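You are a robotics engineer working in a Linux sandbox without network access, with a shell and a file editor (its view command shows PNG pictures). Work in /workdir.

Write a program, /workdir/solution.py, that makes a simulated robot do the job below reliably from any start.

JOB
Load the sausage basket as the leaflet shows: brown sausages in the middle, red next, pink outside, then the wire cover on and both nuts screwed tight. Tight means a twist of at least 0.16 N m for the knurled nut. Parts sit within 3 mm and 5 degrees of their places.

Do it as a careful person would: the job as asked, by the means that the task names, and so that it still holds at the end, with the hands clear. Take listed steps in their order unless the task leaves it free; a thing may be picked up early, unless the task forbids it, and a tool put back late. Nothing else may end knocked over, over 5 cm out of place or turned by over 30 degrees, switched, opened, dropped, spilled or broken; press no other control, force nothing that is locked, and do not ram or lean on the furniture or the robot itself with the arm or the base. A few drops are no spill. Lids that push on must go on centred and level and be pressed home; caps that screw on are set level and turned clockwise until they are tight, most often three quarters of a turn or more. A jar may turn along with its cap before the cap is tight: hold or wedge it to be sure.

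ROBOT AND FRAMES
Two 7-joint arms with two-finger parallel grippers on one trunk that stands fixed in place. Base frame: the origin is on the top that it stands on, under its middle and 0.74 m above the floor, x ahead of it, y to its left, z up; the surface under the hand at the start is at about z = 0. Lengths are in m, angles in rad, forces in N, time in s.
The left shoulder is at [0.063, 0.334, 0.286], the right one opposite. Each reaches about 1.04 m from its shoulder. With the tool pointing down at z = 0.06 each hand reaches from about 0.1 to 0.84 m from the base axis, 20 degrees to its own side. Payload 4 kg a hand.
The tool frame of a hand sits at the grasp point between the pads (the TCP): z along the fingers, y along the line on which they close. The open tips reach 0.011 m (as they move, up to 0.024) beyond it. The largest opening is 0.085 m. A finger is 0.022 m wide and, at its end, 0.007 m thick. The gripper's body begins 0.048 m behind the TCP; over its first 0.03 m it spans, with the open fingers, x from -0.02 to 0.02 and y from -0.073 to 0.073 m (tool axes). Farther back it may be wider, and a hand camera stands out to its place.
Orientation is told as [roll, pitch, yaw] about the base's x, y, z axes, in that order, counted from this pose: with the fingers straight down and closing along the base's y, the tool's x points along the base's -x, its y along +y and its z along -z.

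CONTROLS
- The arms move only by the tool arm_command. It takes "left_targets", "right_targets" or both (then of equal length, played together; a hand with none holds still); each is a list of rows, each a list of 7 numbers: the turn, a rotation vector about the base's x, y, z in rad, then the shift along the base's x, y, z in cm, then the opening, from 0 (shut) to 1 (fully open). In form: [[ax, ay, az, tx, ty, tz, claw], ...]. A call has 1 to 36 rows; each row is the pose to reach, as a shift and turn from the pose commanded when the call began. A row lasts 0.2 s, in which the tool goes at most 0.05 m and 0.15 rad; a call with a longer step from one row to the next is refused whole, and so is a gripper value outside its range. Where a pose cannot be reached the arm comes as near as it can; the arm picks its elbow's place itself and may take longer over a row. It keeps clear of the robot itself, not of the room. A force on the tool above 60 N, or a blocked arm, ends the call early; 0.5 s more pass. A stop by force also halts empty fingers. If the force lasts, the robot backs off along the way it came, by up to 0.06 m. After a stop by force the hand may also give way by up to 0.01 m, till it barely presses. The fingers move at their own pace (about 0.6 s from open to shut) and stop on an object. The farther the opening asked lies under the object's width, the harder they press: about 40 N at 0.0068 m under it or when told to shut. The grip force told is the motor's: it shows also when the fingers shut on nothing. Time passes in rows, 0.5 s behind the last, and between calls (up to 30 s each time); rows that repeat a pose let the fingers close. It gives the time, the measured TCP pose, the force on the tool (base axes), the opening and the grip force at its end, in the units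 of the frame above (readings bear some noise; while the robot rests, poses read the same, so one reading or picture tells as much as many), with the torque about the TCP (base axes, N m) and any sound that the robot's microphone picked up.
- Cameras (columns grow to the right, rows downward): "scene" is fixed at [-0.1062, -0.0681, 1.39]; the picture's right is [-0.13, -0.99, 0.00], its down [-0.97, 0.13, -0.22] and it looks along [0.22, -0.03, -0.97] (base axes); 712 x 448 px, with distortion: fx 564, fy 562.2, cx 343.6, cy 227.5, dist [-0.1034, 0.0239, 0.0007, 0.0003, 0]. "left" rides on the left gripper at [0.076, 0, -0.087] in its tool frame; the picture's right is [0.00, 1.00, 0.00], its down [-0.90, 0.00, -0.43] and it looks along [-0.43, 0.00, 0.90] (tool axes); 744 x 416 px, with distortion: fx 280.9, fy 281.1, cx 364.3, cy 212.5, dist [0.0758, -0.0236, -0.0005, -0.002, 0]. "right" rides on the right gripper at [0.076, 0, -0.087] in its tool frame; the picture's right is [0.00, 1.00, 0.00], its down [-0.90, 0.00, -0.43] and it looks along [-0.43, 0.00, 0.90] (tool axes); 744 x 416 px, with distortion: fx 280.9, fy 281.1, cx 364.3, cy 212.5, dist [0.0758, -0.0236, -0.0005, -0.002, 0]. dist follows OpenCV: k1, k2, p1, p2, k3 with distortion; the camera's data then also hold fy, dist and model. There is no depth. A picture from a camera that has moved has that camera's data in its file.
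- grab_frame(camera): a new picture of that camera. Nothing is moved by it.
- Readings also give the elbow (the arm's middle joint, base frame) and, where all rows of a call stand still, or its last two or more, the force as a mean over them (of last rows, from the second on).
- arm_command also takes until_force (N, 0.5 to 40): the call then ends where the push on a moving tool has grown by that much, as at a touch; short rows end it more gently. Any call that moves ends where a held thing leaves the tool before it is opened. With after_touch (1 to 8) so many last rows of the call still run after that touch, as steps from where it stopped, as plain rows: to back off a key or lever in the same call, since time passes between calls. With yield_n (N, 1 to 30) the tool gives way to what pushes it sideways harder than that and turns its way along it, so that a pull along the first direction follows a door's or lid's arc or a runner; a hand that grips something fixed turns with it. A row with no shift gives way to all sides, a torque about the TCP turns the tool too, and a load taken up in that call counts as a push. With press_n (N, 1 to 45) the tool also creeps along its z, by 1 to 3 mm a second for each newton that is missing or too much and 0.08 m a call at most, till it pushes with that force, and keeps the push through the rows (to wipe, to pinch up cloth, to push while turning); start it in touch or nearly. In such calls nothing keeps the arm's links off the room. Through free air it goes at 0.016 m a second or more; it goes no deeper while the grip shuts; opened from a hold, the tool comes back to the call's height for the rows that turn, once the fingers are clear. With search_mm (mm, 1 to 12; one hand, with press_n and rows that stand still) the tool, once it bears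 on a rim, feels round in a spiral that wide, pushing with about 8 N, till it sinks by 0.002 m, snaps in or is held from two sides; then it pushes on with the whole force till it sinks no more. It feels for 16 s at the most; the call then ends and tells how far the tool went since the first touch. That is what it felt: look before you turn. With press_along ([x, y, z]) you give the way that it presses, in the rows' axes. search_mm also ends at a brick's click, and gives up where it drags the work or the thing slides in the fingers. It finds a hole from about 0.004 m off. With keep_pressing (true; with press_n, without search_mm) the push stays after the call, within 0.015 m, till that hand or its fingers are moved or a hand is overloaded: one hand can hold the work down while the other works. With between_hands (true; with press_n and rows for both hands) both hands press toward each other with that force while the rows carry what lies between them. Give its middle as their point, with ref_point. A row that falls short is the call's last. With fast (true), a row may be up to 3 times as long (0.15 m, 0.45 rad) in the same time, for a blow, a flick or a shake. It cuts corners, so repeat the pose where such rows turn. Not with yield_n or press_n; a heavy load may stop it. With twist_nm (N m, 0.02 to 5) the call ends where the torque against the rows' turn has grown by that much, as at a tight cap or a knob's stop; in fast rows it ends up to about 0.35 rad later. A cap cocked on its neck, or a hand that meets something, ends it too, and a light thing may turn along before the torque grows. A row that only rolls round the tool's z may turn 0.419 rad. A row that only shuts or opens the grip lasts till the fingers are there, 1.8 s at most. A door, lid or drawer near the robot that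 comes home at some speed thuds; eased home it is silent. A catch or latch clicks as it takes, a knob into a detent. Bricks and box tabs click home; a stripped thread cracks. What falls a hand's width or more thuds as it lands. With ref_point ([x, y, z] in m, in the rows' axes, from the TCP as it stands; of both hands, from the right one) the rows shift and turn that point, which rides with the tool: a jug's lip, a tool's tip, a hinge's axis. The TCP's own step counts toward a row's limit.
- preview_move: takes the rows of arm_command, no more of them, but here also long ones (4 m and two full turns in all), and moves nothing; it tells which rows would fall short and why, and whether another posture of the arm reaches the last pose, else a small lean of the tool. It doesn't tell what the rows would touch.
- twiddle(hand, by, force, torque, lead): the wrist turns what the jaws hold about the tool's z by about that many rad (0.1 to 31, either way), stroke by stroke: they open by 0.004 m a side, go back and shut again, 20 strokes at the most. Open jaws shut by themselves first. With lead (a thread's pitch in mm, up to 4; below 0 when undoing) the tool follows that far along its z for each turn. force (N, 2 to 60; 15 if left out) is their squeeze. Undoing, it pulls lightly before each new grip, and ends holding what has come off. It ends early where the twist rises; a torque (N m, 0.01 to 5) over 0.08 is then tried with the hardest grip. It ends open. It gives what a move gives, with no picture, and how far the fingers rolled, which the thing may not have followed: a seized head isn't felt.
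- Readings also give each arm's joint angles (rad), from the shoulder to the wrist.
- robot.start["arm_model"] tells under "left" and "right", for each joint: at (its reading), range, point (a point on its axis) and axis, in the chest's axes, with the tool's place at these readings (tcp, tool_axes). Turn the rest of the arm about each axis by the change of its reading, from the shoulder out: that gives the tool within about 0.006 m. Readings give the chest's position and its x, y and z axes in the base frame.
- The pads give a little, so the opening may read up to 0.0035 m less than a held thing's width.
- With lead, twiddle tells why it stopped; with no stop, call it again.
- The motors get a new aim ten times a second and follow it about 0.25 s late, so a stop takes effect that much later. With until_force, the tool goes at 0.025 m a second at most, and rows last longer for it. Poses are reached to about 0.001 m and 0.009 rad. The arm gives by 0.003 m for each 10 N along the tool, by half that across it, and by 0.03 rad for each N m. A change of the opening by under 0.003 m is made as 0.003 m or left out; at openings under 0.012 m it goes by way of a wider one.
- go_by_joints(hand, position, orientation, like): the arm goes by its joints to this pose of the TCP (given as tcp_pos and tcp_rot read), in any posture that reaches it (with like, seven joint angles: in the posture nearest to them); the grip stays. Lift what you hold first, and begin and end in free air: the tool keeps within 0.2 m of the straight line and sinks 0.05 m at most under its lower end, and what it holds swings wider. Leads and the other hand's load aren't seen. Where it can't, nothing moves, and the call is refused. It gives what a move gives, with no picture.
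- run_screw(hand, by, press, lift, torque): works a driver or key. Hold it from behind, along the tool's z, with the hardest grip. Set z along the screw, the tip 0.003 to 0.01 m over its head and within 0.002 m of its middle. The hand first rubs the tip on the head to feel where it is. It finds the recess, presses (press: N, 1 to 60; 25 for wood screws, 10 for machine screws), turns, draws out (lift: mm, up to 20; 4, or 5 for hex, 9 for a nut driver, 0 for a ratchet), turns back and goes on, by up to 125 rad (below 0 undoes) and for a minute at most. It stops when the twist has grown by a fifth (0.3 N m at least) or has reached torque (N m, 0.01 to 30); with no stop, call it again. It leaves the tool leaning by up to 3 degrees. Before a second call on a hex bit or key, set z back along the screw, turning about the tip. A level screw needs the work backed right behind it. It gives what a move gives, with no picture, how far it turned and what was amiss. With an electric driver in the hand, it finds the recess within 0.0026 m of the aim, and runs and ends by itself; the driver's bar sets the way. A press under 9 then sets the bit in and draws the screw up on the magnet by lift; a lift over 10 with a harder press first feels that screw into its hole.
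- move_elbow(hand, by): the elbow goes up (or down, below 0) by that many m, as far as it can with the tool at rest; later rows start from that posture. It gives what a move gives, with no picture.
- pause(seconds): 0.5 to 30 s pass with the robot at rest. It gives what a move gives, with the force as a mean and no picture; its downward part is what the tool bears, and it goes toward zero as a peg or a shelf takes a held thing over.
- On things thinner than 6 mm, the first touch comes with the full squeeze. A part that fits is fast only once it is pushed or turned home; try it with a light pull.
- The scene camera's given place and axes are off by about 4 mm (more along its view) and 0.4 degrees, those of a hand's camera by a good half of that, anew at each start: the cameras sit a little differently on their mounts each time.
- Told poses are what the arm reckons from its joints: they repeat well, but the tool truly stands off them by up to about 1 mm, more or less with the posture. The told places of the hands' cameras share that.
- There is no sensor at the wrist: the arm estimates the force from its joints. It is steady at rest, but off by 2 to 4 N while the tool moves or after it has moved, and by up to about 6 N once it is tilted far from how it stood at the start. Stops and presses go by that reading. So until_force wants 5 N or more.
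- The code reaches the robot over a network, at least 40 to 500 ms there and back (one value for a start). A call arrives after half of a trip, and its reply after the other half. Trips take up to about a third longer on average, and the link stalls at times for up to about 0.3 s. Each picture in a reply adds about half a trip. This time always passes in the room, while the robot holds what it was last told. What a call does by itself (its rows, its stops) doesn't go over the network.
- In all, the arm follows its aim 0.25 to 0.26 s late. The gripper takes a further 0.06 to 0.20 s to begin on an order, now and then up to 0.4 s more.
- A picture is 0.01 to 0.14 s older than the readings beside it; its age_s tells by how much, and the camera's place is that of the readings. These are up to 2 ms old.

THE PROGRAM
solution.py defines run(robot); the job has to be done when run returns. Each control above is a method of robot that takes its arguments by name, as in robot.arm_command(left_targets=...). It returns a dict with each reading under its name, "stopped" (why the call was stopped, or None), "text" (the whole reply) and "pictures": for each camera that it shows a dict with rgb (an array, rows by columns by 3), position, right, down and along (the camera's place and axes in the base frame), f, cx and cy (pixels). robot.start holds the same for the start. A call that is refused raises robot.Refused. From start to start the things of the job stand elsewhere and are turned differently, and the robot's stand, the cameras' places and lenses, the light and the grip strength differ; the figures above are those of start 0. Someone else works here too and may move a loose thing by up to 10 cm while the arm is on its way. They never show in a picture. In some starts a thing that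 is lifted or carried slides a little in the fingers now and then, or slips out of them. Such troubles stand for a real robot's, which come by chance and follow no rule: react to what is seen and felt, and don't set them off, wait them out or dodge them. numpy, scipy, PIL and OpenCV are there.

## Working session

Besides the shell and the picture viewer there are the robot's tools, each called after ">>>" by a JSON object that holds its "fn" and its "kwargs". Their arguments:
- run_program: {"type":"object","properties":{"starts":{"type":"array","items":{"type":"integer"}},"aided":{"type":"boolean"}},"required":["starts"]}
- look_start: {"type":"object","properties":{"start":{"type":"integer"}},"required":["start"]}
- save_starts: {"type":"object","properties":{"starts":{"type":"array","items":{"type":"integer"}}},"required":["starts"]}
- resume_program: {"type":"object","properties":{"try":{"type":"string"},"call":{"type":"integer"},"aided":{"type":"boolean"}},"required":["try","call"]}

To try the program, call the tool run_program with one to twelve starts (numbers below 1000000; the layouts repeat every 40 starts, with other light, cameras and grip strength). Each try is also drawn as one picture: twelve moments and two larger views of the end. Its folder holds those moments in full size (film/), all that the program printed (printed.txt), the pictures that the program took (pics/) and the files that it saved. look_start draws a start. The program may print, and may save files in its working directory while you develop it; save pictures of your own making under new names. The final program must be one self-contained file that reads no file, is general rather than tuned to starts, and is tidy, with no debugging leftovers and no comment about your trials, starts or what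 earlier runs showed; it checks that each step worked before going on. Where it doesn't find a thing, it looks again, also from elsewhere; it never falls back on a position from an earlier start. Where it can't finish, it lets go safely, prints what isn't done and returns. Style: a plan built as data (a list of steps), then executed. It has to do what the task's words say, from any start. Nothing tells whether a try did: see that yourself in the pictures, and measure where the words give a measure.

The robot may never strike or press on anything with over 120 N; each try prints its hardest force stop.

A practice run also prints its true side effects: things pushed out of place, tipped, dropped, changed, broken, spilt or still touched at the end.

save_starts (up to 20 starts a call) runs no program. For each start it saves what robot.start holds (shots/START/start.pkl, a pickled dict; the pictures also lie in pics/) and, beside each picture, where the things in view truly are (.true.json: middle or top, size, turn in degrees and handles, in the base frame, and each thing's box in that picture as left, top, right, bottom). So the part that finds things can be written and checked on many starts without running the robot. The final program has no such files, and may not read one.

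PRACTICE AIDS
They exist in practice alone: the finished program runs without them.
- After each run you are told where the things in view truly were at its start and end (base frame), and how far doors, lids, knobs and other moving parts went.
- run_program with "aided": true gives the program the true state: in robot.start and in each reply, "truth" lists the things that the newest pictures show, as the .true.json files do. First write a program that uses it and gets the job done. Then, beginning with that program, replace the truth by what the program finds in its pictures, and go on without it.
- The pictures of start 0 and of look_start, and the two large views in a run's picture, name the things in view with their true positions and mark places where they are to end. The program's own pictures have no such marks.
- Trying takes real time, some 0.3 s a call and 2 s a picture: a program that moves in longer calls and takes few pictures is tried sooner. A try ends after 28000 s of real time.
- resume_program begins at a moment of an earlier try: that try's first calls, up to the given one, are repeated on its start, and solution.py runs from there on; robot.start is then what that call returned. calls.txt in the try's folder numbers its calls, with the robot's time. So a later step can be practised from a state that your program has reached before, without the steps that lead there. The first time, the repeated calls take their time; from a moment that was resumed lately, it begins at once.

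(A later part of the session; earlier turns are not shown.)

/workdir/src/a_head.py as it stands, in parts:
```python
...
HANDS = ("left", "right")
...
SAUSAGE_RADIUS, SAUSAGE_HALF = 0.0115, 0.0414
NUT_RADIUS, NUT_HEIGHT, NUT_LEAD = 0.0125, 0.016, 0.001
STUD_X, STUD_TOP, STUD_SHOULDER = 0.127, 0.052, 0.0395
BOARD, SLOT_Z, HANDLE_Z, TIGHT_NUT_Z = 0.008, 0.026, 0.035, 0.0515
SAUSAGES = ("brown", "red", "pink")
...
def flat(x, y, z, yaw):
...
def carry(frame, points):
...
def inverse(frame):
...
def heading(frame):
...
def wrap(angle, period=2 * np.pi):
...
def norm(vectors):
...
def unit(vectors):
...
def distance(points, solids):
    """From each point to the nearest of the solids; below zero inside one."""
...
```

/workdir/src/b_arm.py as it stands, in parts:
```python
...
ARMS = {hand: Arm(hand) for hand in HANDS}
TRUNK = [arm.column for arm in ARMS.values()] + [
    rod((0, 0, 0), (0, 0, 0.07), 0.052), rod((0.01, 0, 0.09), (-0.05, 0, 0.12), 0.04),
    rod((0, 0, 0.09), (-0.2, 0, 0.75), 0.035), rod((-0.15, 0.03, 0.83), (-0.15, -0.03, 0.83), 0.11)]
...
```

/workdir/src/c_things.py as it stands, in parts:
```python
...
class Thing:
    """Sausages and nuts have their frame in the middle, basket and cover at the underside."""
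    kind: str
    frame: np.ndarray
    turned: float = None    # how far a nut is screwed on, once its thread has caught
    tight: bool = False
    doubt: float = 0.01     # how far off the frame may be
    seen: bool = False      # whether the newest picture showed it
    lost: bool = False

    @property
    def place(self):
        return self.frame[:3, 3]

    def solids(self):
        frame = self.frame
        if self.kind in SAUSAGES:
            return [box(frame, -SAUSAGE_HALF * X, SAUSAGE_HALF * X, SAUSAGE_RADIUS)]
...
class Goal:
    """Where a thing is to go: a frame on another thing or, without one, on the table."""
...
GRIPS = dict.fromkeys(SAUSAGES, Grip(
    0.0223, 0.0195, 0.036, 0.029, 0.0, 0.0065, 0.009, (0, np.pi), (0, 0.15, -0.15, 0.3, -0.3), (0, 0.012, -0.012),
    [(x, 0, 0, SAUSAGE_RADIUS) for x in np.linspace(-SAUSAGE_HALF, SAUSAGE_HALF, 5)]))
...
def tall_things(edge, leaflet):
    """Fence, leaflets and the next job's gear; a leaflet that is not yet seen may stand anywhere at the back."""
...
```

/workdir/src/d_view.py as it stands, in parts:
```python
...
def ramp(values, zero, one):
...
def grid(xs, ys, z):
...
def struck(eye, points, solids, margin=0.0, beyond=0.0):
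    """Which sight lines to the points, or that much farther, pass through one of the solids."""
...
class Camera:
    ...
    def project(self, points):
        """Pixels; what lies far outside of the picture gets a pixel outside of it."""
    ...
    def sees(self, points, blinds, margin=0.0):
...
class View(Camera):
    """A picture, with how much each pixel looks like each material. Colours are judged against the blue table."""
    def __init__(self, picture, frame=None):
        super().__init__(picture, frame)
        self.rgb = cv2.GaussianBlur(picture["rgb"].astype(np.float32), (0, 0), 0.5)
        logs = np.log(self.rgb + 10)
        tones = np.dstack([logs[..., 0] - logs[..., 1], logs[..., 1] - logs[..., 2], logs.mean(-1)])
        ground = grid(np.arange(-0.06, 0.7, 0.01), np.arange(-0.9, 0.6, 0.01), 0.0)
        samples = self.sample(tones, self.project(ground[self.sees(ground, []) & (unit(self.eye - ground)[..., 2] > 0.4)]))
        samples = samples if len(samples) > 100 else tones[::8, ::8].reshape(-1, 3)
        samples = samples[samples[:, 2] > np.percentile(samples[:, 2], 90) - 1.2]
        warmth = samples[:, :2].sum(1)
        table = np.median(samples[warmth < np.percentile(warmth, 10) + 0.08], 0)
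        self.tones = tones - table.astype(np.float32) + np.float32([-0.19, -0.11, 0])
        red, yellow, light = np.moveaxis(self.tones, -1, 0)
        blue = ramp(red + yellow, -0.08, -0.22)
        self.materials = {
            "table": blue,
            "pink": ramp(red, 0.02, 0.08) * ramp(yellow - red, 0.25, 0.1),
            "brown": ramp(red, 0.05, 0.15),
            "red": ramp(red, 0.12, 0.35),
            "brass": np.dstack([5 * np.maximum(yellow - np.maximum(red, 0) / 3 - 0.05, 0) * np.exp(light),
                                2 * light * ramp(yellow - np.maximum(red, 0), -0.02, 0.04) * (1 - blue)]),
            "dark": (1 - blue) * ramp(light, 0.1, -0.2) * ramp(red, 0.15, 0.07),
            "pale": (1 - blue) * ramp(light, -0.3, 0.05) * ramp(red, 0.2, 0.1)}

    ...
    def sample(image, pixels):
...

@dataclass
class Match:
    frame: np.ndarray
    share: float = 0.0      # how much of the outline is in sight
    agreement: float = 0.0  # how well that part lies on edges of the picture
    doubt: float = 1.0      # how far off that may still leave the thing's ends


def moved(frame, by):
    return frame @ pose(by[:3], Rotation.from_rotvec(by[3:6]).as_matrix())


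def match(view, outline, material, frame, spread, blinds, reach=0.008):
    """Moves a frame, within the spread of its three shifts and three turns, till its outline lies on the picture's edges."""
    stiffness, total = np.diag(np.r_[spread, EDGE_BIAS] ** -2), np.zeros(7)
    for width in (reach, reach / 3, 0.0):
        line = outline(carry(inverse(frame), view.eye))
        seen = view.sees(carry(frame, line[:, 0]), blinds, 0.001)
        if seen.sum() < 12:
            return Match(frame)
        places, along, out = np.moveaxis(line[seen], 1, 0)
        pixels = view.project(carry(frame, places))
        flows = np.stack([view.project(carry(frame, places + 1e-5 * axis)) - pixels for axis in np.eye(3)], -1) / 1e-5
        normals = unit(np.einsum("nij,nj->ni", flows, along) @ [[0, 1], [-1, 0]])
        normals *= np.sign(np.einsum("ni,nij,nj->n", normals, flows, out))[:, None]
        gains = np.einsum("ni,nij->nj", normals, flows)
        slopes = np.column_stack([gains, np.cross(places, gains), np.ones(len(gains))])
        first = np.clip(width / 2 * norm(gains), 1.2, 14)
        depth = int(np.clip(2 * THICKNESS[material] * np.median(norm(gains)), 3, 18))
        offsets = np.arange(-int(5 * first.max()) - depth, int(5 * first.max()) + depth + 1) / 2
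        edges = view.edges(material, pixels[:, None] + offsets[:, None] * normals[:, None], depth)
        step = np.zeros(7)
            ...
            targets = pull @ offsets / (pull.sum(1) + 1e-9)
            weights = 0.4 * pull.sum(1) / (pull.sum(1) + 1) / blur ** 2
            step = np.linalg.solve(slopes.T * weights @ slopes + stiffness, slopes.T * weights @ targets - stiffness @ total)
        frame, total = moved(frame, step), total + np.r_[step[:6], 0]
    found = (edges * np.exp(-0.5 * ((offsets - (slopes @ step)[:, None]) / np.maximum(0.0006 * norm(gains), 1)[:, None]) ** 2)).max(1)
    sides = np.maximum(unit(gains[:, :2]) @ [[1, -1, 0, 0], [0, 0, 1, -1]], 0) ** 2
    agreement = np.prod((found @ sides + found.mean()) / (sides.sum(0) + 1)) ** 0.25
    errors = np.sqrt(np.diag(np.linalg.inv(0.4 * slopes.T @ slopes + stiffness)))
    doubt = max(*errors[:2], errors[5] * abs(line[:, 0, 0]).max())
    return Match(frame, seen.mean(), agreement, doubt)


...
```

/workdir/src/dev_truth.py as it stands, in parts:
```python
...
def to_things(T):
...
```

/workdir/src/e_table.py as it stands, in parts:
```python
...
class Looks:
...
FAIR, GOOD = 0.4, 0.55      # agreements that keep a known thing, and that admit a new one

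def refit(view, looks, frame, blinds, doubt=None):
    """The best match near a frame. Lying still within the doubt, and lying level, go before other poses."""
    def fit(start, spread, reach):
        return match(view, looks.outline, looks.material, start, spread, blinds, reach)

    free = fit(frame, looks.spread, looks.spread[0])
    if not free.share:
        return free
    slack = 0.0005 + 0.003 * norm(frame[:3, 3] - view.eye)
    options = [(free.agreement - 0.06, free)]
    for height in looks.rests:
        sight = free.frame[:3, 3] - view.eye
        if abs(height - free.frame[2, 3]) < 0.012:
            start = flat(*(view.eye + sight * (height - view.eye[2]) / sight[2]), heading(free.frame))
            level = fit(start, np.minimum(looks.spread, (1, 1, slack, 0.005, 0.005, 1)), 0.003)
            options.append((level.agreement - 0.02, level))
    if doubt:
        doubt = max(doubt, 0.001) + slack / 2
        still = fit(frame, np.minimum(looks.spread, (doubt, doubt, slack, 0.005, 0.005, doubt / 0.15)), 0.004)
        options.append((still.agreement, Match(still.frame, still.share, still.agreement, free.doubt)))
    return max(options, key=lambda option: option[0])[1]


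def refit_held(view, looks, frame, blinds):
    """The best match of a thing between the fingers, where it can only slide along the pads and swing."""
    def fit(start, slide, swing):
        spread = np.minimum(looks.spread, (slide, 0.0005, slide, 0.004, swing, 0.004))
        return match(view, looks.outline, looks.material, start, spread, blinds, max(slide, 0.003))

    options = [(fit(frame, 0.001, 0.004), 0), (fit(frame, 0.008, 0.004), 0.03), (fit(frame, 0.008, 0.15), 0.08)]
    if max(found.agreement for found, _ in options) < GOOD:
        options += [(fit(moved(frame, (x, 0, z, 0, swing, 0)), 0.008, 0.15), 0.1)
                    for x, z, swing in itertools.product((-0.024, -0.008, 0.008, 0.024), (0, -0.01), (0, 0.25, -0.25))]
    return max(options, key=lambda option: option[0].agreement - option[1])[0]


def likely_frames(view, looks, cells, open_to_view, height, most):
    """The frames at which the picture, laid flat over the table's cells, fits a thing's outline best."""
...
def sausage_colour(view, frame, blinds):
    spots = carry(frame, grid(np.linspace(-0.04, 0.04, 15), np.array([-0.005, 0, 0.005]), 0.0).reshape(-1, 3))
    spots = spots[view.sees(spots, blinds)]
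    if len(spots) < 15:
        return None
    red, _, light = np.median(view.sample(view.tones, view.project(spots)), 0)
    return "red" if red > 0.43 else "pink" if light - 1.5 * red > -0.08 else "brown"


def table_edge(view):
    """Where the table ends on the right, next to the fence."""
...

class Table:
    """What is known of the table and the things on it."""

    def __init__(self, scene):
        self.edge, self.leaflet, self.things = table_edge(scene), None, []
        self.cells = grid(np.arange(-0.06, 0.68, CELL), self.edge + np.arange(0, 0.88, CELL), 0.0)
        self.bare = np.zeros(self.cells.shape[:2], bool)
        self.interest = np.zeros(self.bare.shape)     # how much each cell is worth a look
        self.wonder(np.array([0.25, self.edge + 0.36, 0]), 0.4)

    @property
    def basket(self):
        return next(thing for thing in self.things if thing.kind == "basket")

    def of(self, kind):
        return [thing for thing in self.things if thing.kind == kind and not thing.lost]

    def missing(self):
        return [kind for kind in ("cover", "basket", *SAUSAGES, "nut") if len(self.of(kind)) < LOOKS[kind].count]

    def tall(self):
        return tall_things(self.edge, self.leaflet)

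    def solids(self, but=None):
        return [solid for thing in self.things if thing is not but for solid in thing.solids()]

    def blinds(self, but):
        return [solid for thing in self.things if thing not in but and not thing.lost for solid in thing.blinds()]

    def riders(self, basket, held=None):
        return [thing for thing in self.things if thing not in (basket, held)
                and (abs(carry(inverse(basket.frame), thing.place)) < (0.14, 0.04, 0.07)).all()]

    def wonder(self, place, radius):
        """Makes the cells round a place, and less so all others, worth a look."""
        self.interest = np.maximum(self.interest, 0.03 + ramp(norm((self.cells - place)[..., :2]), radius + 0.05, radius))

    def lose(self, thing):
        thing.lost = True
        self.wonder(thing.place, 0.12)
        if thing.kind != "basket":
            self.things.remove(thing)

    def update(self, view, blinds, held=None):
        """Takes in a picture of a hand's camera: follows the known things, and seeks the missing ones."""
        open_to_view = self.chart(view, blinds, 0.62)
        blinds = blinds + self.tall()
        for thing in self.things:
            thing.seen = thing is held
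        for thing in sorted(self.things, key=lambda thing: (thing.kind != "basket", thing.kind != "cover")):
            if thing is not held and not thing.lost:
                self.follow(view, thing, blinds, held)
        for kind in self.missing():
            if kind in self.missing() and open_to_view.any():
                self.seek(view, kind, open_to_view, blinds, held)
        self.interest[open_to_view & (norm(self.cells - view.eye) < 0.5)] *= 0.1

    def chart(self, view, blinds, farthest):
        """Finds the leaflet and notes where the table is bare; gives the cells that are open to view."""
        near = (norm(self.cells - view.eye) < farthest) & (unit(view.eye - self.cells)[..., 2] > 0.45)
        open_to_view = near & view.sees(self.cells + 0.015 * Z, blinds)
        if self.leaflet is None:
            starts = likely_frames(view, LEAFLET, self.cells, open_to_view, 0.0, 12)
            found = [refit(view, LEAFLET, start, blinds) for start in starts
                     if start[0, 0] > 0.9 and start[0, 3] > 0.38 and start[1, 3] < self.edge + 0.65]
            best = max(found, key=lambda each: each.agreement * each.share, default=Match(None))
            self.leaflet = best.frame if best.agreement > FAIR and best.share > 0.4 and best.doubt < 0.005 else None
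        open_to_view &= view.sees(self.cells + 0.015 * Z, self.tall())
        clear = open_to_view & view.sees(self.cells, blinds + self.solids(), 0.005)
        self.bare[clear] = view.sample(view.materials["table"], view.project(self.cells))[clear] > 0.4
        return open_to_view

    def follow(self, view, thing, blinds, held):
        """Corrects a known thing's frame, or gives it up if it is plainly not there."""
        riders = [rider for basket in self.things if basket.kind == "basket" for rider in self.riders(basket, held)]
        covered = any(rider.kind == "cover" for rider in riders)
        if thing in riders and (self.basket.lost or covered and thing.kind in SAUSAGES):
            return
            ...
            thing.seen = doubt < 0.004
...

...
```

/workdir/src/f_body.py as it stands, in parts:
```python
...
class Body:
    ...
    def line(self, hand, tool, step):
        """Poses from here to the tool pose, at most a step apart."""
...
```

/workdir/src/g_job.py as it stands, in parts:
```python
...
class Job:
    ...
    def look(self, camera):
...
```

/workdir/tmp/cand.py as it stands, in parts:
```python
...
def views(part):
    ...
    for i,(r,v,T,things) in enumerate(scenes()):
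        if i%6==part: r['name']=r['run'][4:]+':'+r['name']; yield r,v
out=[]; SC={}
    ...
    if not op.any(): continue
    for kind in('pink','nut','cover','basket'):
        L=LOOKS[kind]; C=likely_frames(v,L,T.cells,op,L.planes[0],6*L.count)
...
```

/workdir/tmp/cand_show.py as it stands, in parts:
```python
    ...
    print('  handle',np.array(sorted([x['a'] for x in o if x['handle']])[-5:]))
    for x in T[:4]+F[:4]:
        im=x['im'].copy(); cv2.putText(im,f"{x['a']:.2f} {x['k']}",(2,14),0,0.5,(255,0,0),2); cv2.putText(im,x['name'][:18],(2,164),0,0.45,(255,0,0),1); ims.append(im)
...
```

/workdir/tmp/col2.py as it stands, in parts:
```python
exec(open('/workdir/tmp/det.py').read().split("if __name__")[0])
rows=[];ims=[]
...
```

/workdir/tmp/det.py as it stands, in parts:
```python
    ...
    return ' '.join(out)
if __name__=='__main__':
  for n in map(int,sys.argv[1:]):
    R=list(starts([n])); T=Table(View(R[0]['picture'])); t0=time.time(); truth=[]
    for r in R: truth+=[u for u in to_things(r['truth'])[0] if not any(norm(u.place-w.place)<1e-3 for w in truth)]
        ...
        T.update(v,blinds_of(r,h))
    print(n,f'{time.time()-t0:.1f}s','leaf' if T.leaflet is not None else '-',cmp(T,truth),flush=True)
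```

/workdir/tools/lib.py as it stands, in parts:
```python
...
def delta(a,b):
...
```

View /workdir/tmp/g.png

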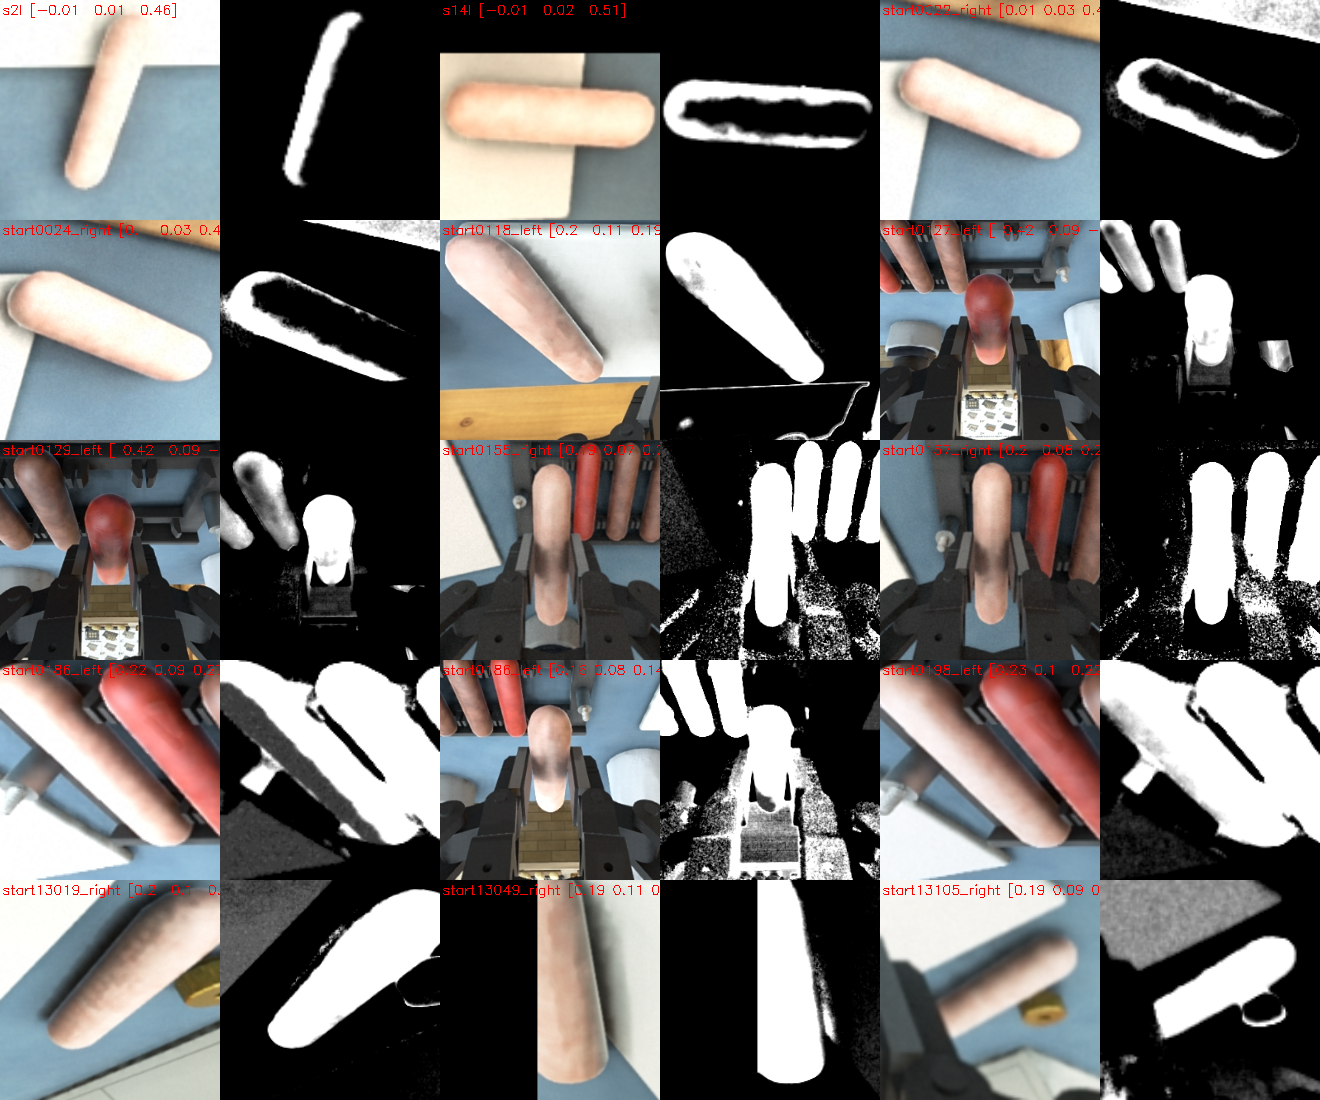

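```bash
cd /workdir && export OMP_NUM_THREADS=1 && python - <<'E'
p='src/d_view.py'; s=open(p).read()
s=s.replace('''"pink": ramp(red, 0.02, 0.08) * ramp(yellow - red, 0.25, 0.1),''','''"pink": np.dstack([ramp(red, -0.05, 0.07), 3 * ramp(red, -0.1, 0.12)]) * ramp(yellow - red, 0.25, 0.1)[..., None],''')
open(p,'w').write(s)
E
sed -i "s/for kind in('pink','nut','cover','basket'):/for kind in os.environ.get('K','pink nut cover basket').split():/" tmp/cand.py tmp/cand_show.py
sed -i "s/        if i%6==part: /        if i%4==part and not any(u.kind=='cover' and u.place[2]>0.02 for u in things): /" tmp/cand.py
export K=pink; time (python tmp/cand.py 0 &  python tmp/cand.py 1; wait); sed -i 's/T\[:4\]+F\[:4\]/T[:16]+F[:8]/' tmp/cand_show.py; python tmp/cand_show.py
```

```text
pink missed [('start13:008_right', 'red'), ('start13:090_right', 'pink'), ('start13:118_right', 'pink'), ('start13:137_right', 'red'), ('start4:040_right', 'red'), ('start4:040_right', 'red'), ('start4:040_right', 'pink'), ('start4:115_left', 'pink'), ('start4:163_left', 'pink'), ('start4:208_right', 'pink'), ('start4:208_right', 'red'), ('start4:208_right', 'brown'), ('start4:208_right', 'brown'), ('start4:208_right', 'red')]
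  true 307 [0.35 0.63 0.69 0.77 0.88] rank [84 71 45 29 20 17 14 11  7  1  6  2] err [ 1.51  7.26 20.38] false 1250 [0.6  0.55 0.49 0.48 0.48 0.48 0.48 0.47 0.47 0.46] wrong colour [('start0:127_left', 'brown', 'pink'), ('s29r', 'pink', 'brown'), ('start4:059_right', 'brown', 'pink'), ('start13:019_right', 'brown', 'pink')]
  handle [0.83 0.83 0.84 0.85 0.89]
real	1m16.329s
user	2m20.459s
sys	0m1.893s
```

View /workdir/tmp/g.png

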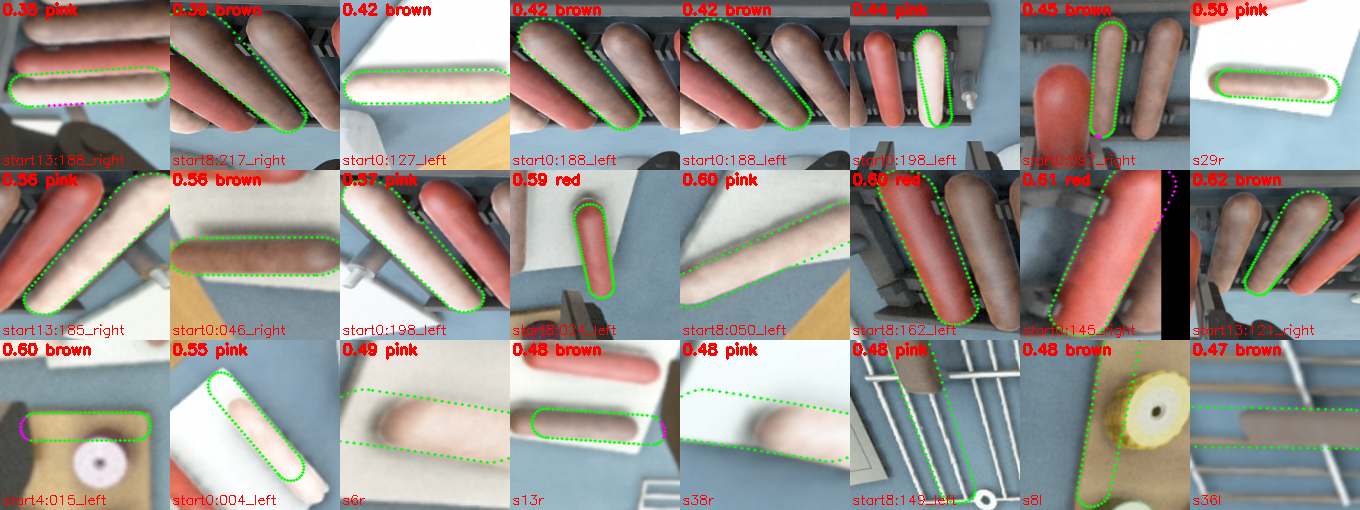

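```bash
cd /workdir && export OMP_NUM_THREADS=1 && cp src/e_table.py src/old/e_table_v1.py && cp src/g_job.py src/old/g_job_aided.py && python - <<'E'
p='src/e_table.py'; s=open(p).read()
head=s[:s.index('class Table:')]
head=head[:head.index('@dataclass\nclass Looks')]+'''@dataclass
class Looks:
    """How one kind of thing shows in pictures."""
    outline: object
    material: str
    rests: tuple        # the heights at which it lies level
    spread: tuple       # how far it is looked for: three shifts and three turns
    planes: tuple       # the heights at which a new one is sought; all but the first only at the basket
    turns: int          # at how many headings
    sides: tuple        # how far inside and outside of its outline the material is compared
    share: float        # how much of a new one must be in sight
    proof: float        # and how well that must agree
    count: int


LOOKS = {kind: Looks(sausage_outline, kind, (SAUSAGE_RADIUS, SAUSAGE_RADIUS + BOARD, SLOT_Z),
                     (0.01, 0.01, 0.006, 1e-4, 0.1, 0.15), (0.016, 0.04), 24, (0.005, 0.005), 0.8, 0.66, 2)
         for kind in SAUSAGES}
LOOKS["nut"] = Looks(nut_outline, "brass", (NUT_HEIGHT / 2, NUT_HEIGHT / 2 + BOARD),
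                     (0.01, 0.01, 0.005, 0.1, 0.1, 1e-4), (0.01, 0.052, 0.03), 1, (0.003, 0.004), 0.7, 0.7, 2)
LOOKS["cover"] = Looks(cover_outline, "pale", (0.0, STUD_SHOULDER),
                       (0.008, 0.008, 0.008, 0.05, 0.05, 0.05), (0.0, STUD_SHOULDER, 0.02), 90, (0.001, 0.005), 0.6, 0.66, 1)
LOOKS["basket"] = Looks(basket_outline, "dark", (0.0,),
                        (0.01, 0.01, 0.001, 0.005, 0.005, 0.05), (0.0,), 60, (0.003, 0.009), 0.5, 0.57, 1)
LEAFLET = Looks(leaflet_outline, "pale", (0.0,), (0.02, 0.02, 0.002, 0.003, 0.003, 0.05), (0.0,), 90, (0.01, 0.01), 0.4, 0.45, 1)
CELL, FINE = 0.01, 0.0025
POOR, FAIR = 0.33, 0.42     # agreements at which a known thing is given up, and kept
AFAR = 0.24                 # from nearer than this, the hand's shade falsifies colours


'''+head[head.index('def refit(view'):]
head=head.replace("for found, _ in options) < GOOD:","for found, _ in options) < 0.55:").replace("light - 1.5 * red > -0.08","light - 1.5 * red > -0.1")
body='''class Table:
    """What is known of the table and the things on it."""

    def __init__(self, scene):
        self.edge, self.things = table_edge(scene), []
        self.leaflet = Thing("leaflet", None, doubt=0.02)
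        self.cells = grid(np.arange(-0.06, 0.68, CELL), self.edge + np.arange(0, 0.88, CELL), 0.0)
        self.bare = np.zeros(self.cells.shape[:2], bool)
        self.interest = np.zeros(self.bare.shape)     # how much each cell is worth a look
        self.wonder(np.array([0.25, self.edge + 0.36, 0]), 0.4)

    @property
    def basket(self):
        return next((thing for thing in self.things if thing.kind == "basket"), None)

    def of(self, kind):
        return [thing for thing in self.things if thing.kind == kind and not thing.lost]

    def missing(self):
        return [kind for kind in ("basket", "cover", *SAUSAGES, "nut") if len(self.of(kind)) < LOOKS[kind].count]

    def tall(self):
        return tall_things(self.edge, self.leaflet.frame)

    def solids(self, but=None):
        return [solid for thing in self.things if thing is not but for solid in thing.solids()]

    def blinds(self, thing, but=()):
        """What the things hide of one of them."""
        others = [solid for other in self.things if other not in (thing, *but) and not other.lost for solid in other.blinds()]
        return others + (thing.blinds()[:1] if thing.kind == "cover" else [])

    def riders(self):
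        """The things in and on the basket."""
        basket = self.basket
        return [thing for thing in self.things if basket and thing is not basket and not thing.held
                and (abs(carry(inverse(basket.frame), thing.place)) < (0.14, 0.05, 0.07)).all()]

    def pinned(self):
        """The things that are held in the basket by others."""
        riders = self.riders()
        kinds = SAUSAGES * any(thing.kind == "cover" for thing in riders) + ("cover",) * any(thing.turned for thing in riders)
        return [thing for thing in riders if thing.kind in kinds]

    def wonder(self, place, radius):
        """Makes the cells round a place, and less so all others, worth a look."""
        self.interest = np.maximum(self.interest, 0.03 + ramp(norm((self.cells - place)[..., :2]), radius + 0.05, radius))

    def lose(self, thing):
        """Forgets where a thing is; the basket is kept, for what lies in it."""
        thing.lost = True
        self.wonder(thing.place, 0.12)
        self.things = [other for other in self.things if not other.lost or other.kind == "basket"]

    def update(self, view, blinds):
        """Takes in a picture of a hand's camera: follows the known things, and seeks the missing ones."""
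        open_to_view = self.chart(view, blinds, 0.62)
        blinds = blinds + self.tall()
        for thing in self.things:
            thing.seen = False
        for kinds in (("basket",), ("cover",), (*SAUSAGES, "nut")):
            for thing in [thing for kind in kinds for thing in self.of(kind) if not thing.held]:
                if thing not in self.pinned() and not (thing in self.riders() and self.basket.lost):
                    self.follow(view, thing, blinds)
            for kind in kinds:
                self.seek(view, kind, open_to_view, blinds)
        self.interest[open_to_view & (norm(self.cells - view.eye) < 0.5)] *= 0.1

    def chart(self, view, blinds, farthest):
        """Finds the leaflet and notes where the table is bare; gives the cells that are open to view."""
        near = (norm(self.cells - view.eye) < farthest) & (unit(view.eye - self.cells)[..., 2] > 0.45)
        open_to_view, leaflet = near & view.sees(self.cells + 0.015 * Z, blinds), self.leaflet
        starts = [leaflet.frame] if leaflet.frame is not None else [
            start for start in likely_frames(view, LEAFLET, self.cells, open_to_view, 0.0, 12)
            if start[0, 0] > 0.9 and start[0, 3] > 0.38 and start[1, 3] < self.edge + 0.65]
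        for found in sorted((refit(view, LEAFLET, start, blinds) for start in starts), key=lambda found: -found.agreement):
            if found.agreement > LEAFLET.proof and found.share > LEAFLET.share and found.doubt < leaflet.doubt:
                leaflet.frame, leaflet.doubt = found.frame, found.doubt
                break
        open_to_view &= view.sees(self.cells + 0.015 * Z, self.tall())
        clear = open_to_view & view.sees(self.cells, blinds + self.solids(), 0.005)
        self.bare[clear] = view.sample(view.materials["table"], view.project(self.cells))[clear] > 0.4
        return open_to_view

    def follow(self, view, thing, blinds):
        """Corrects a known thing's frame, or gives it up if it is plainly not there."""
        looks, blinds = LOOKS[thing.kind], blinds + self.blinds(thing)
        found = refit(view, looks, thing.frame, blinds, thing.doubt)
        plain, shift = found.share > 0.6 * looks.share and found.doubt < 0.004, norm(found.frame[:3, 3] - thing.place)
        if found.agreement > FAIR and found.share > 0.1 and shift < 0.003 + 2 * thing.doubt * plain \\
                or found.agreement > looks.proof and plain:
            thing.seen = found.doubt < 0.004
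            if found.doubt < 2 * max(thing.doubt, 0.001) or shift > 3 * found.doubt:
                self.settle(thing, found)
            if thing.kind in SAUSAGES and plain and AFAR < norm(thing.place - view.eye) < 0.5 and thing not in self.riders():
                thing.kind = sausage_colour(view, thing.frame, blinds) or thing.kind
        elif plain and (found.agreement < POOR or shift > 0.003 + 2 * thing.doubt) and not thing.turned:
            self.lose(thing)

    def settle(self, thing, found):
        """Gives a thing a new frame; what lies in the basket goes along with it."""
        for rider in self.riders() if thing is self.basket else ():
            rider.frame = found.frame @ inverse(thing.frame) @ rider.frame
        thing.frame, thing.doubt, thing.seen, thing.lost = found.frame, found.doubt, True, False

    def seek(self, view, kind, open_to_view, blinds):
        """Adds the things of a kind that the picture shows and that are not yet known."""
        looks = LOOKS[kind]
        for height in looks.planes:
            area = open_to_view
            if height != looks.planes[0]:
                area = area & bool(self.basket and True) and area
            if kind in self.missing() and area.any():
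                for start in likely_frames(view, looks, self.cells, area, height, 5 * looks.count):
                    if kind in self.missing() and not self.taken(view, kind, start):
                        self.admit(view, Thing(kind, start), blinds)

    def taken(self, view, kind, frame):
        """Whether what shows at a frame is a thing that is known already."""
        others = [solid for thing in self.things if thing.kind != "basket" for solid in thing.blinds()[:1]]
        return LOOKS[kind].count > 1 and struck(view.eye, frame[None, :3, 3], others, beyond=0.06)[0]

    def admit(self, view, thing, blinds):
        """Takes a thing for real if its outline and its colour are borne out."""
        looks, old = LOOKS[thing.kind], self.basket if thing.kind == "basket" else None
        riders = self.riders() if old else []
        if old and abs(wrap(heading(thing.frame) - heading(old.frame))) > np.pi / 2:
            thing.frame = thing.frame @ flat(0, 0, 0, np.pi)
        blinds = blinds + self.blinds(thing, riders)
        blinds += [solid for rider in riders for solid in Thing(rider.kind, thing.frame @ inverse(old.frame) @ rider.frame).blinds()]
        found = refit(view, looks, thing.frame, blinds)
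        if found.agreement > POOR:
            found = refit(view, looks, found.frame, blinds)
        if (found.agreement < looks.proof or found.share < looks.share * (0.6 if riders else 1) or found.doubt > 0.005
                or self.taken(view, thing.kind, found.frame)
                or thing.kind in SAUSAGES and sausage_colour(view, found.frame, blinds) != thing.kind):
            return
        self.settle(old or thing, found)
        self.things += [] if old else [thing]
        for other in self.of("brown") if thing.kind == "cover" else ():
            if not other.held and other not in self.riders() and distance(other.place, thing.solids()[1:]) < 0.02:
                self.lose(other)    # that was the cover's wooden handle

    def free_spots(self, thing):
        """Goals on bare table with room round them, the nearest to the basket first."""
        random, room = np.random.default_rng(0), ndimage.distance_transform_edt(np.pad(self.bare, 1))[1:-1, 1:-1] * CELL
        balls = np.array(GRIPS[thing.kind].outline, float)[:, :3]
        solids, spots = self.solids(thing) + TRUNK + self.tall(), []
        for cell in random.permutation(self.cells[room > 0.02])[:1500]:
            frame = flat(*cell[:2], LOOKS[thing.kind].rests[0], random.uniform(0, np.pi))
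            points = carry(frame, np.vstack([balls, balls * (1, 0, 1)]))
            under = ndimage.map_coordinates(room, ((points - self.cells[0, 0]) / CELL).T[:2], order=1)
            if under.min() > 0.02 and cell[1] < self.edge + 0.7 and distance(points, solids).min() > 0.03:
                spots.append(Goal(frame))
        return sorted(spots, key=lambda spot: norm(spot.frame[:3, 3] - self.basket.place - 0.1 * X))[:200:5]
'''
body=body.replace('''            area = open_to_view
            if height != looks.planes[0]:
                area = area & bool(self.basket and True) and area
            if kind in self.missing() and area.any():
                for start in likely_frames(view, looks, self.cells, area, height, 5 * looks.count):
                    if kind in self.missing() and not self.taken(view, kind, start):
                        self.admit(view, Thing(kind, start), blinds)
''','''            if kind not in self.missing() or not open_to_view.any() or height > looks.planes[0] and not self.riders():
                return
            for start in likely_frames(view, looks, self.cells, open_to_view, height, 5 * looks.count):
                if (kind in self.missing() and not self.taken(view, kind, start)
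                        and (height == looks.planes[0] or norm(start[:3, 3] - self.basket.place) < 0.16)):
                    self.admit(view, Thing(kind, start), blinds)
''')
open(p,'w').write(head+body)
p='src/d_view.py'; s=open(p).read()
s=s.replace("doubt = max(*errors[:2], errors[5] * abs(line[:, 0, 0]).max())","doubt = np.hypot(max(*errors[:2], errors[5] * abs(line[:, 0, 0]).max()), 0.004 * norm(frame[:3, 3] - view.eye))")
open(p,'w').write(s)
p='src/c_things.py'; s=open(p).read()
s=s.replace("    lost: bool = False\n","    held: bool = False\n    lost: bool = False\n")
open(p,'w').write(s)
E
python - <<'E'
p='/workdir/tmp/det.py'; s=open(p).read()
s=s.replace("'leaf' if T.leaflet is not None else '-'","leaf(T,R)").replace("T=Table(View(R[0]['picture'])); t0=time.time();","T=Table(View(R[0]['picture'])); t0=time.time();").replace("    print(n,","    if T.leaflet.frame is None: T.chart(View(R[0]['picture']),TRUNK+[s for a in HANDS for s in ARMS[a].solids(np.array(r['reply'][a+'_joint angles']))],2.0); print('scene',end=' ')\n    print(n,")
s=s.replace("if __name__","""def leaf(T,R):
    L=[l for r in R for l in to_things(r['truth'])[1] if l[1,3]<T.edge+.8]
    return '-' if T.leaflet.frame is None else f'{delta(L[0],T.leaflet.frame)[[0,1,5]].round(0)}/{T.leaflet.doubt*1000:.0f}' if L else 'leaf'
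if __name__""")
open(p,'w').write(s)
E
(python tmp/det.py $(seq 0 19) > tmp/r1.txt 2>&1 &  python tmp/det.py $(seq 20 39) > tmp/r2.txt 2>&1; wait); cat tmp/r1.txt tmp/r2.txt
```

```text
0 7.4s [-2. -0.  0.]/2 co nu br re
1 9.6s [-2.  2. -0.]/2 nu co br nu
2 6.6s [-3.  0.  0.]/2 ba co br br pi nu
3 7.5s [-3.  1.  1.]/2 co re nu br
4 7.5s leaf ba br(5,0°/2) re(4,0°/2) pi nu(7,0°/2)
5 6.4s [1. 1. 0.]/2 ba co br re(3,0°/3) pi(4,0°/2) nu(3,0°/2) nu
6 7.3s [-1. -1. -0.]/2 co nu ba br re nu(4,0°/2)
7 5.6s [-2. -0.  0.]/2 ba co re(4,4°/3) re pi(2,3°/2) nu
8 6.2s [-1.  1.  0.]/2 co pi nu nu
9 7.7s leaf ba co br pi br
10 7.4s [-1.  2. -0.]/2 ba co br re(3,0°/2) re pi(7,1°/2) nu nu
11 8.4s [-1. -0.  0.]/2 pi nu co br nu
12 5.9s [-0. -0. -0.]/2 co br pi re nu
scene 13 7.9s leaf pi ba br re pi FALSE-nut[ 0.41 -0.74  0.02]
14 6.1s [-1. -0.  0.]/2 co nu nu
scene 15 8.2s leaf ba br pi(3,0°/2) FALSE-nut[ 0.37 -0.6   0.02]
16 5.8s [-1.  1. -0.]/2 co nu br nu
17 5.7s [ 0. -0. -0.]/2 ba co pi(2,6°/2) nu
18 5.8s [-2.  0.  0.]/2 co pi nu
19 6.1s [-1. -1. -0.]/2 co pi ba br
20 8.7s [-2. -0. -0.]/2 co pi nu br re nu
21 8.9s [-1.  1. -1.]/2 pi nu nu co br re
22 6.8s [-2. -1. -0.]/2 co br pi(3,7°/3) br nu
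23 8.1s [ 0.  2. -0.]/2 co br pi nu nu
24 8.2s [-2.  1. -0.]/2 co br re pi
25 8.1s [-0.  1. -0.]/2 ba co br br(8,0°/3) pi nu nu
26 5.9s [ 1. -2.  0.]/2 co pi nu re nu
27 6.2s [-3.  1. -1.]/2 nu co br re nu
28 5.6s [-1. -1.  0.]/2 co pi(4,0°/2) nu(4,0°/2) nu
29 6.3s leaf ba co br re(4,0°/2) pi nu
30 7.0s [-2. -1.  0.]/2 br ba co re nu nu
31 6.0s [0. 0. 0.]/2 co br pi(5,1°/2) nu ba nu
32 7.6s [-1. -2.  0.]/2 co br nu
33 5.9s [-1.  0.  0.]/2 co FALSE-pink[0.47 0.07 0.02] nu nu
34 6.2s [-1.  0.  0.]/2 ba co br nu re
35 6.2s leaf nu ba re pi nu(5,0°/2)
36 6.6s [-1.  0.  0.]/2 co br pi nu nu
37 6.2s [ 0.  0. -0.]/2 ba co br pi nu nu
38 6.1s [-1.  0. -0.]/2 co FALSE-pink[0.34 0.2  0.03] nu ba(3,0°/2) br re nu(4,0°/2)
39 6.0s [-1. -0.  0.]/2 ba co pi nu br re
```

```bash
cd /workdir && export OMP_NUM_THREADS=1 && python - <<'E'
p='src/e_table.py'; s=open(p).read()
s=s.replace('''def refit(view, looks''','''def laid_level(view, frame, height):
    """The level frame at a height that shows at the same place in the picture."""
    sight = frame[:3, 3] - view.eye
    return flat(*(view.eye + sight * (height - view.eye[2]) / sight[2]), heading(frame))


def refit(view, looks''',1)
s=s.replace('''        sight = free.frame[:3, 3] - view.eye
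        if abs(height - free.frame[2, 3]) < 0.012:
            start = flat(*(view.eye + sight * (height - view.eye[2]) / sight[2]), heading(free.frame))
            level = fit(start, np.minimum(looks.spread, (1, 1, slack, 0.005, 0.005, 1)), 0.003)
            options.append((level.agreement - 0.02, level))
''','''        if abs(height - free.frame[2, 3]) < 0.012:
            level = fit(laid_level(view, free.frame, height), np.minimum(looks.spread, (1, 1, slack, 0.005, 0.005, 1)), 0.003)
            options.append((level.agreement - 0.02 - 2 * abs(height - frame[2, 3]), level))
''')
s=s.replace("found = refit(view, looks, found.frame, blinds)","found = refit(view, looks, laid_level(view, found.frame, thing.place[2]), blinds)")
open(p,'w').write(s)
E
python tmp/det2.py 13 15 33 38 25 10 4
```

```text
(no output)
```

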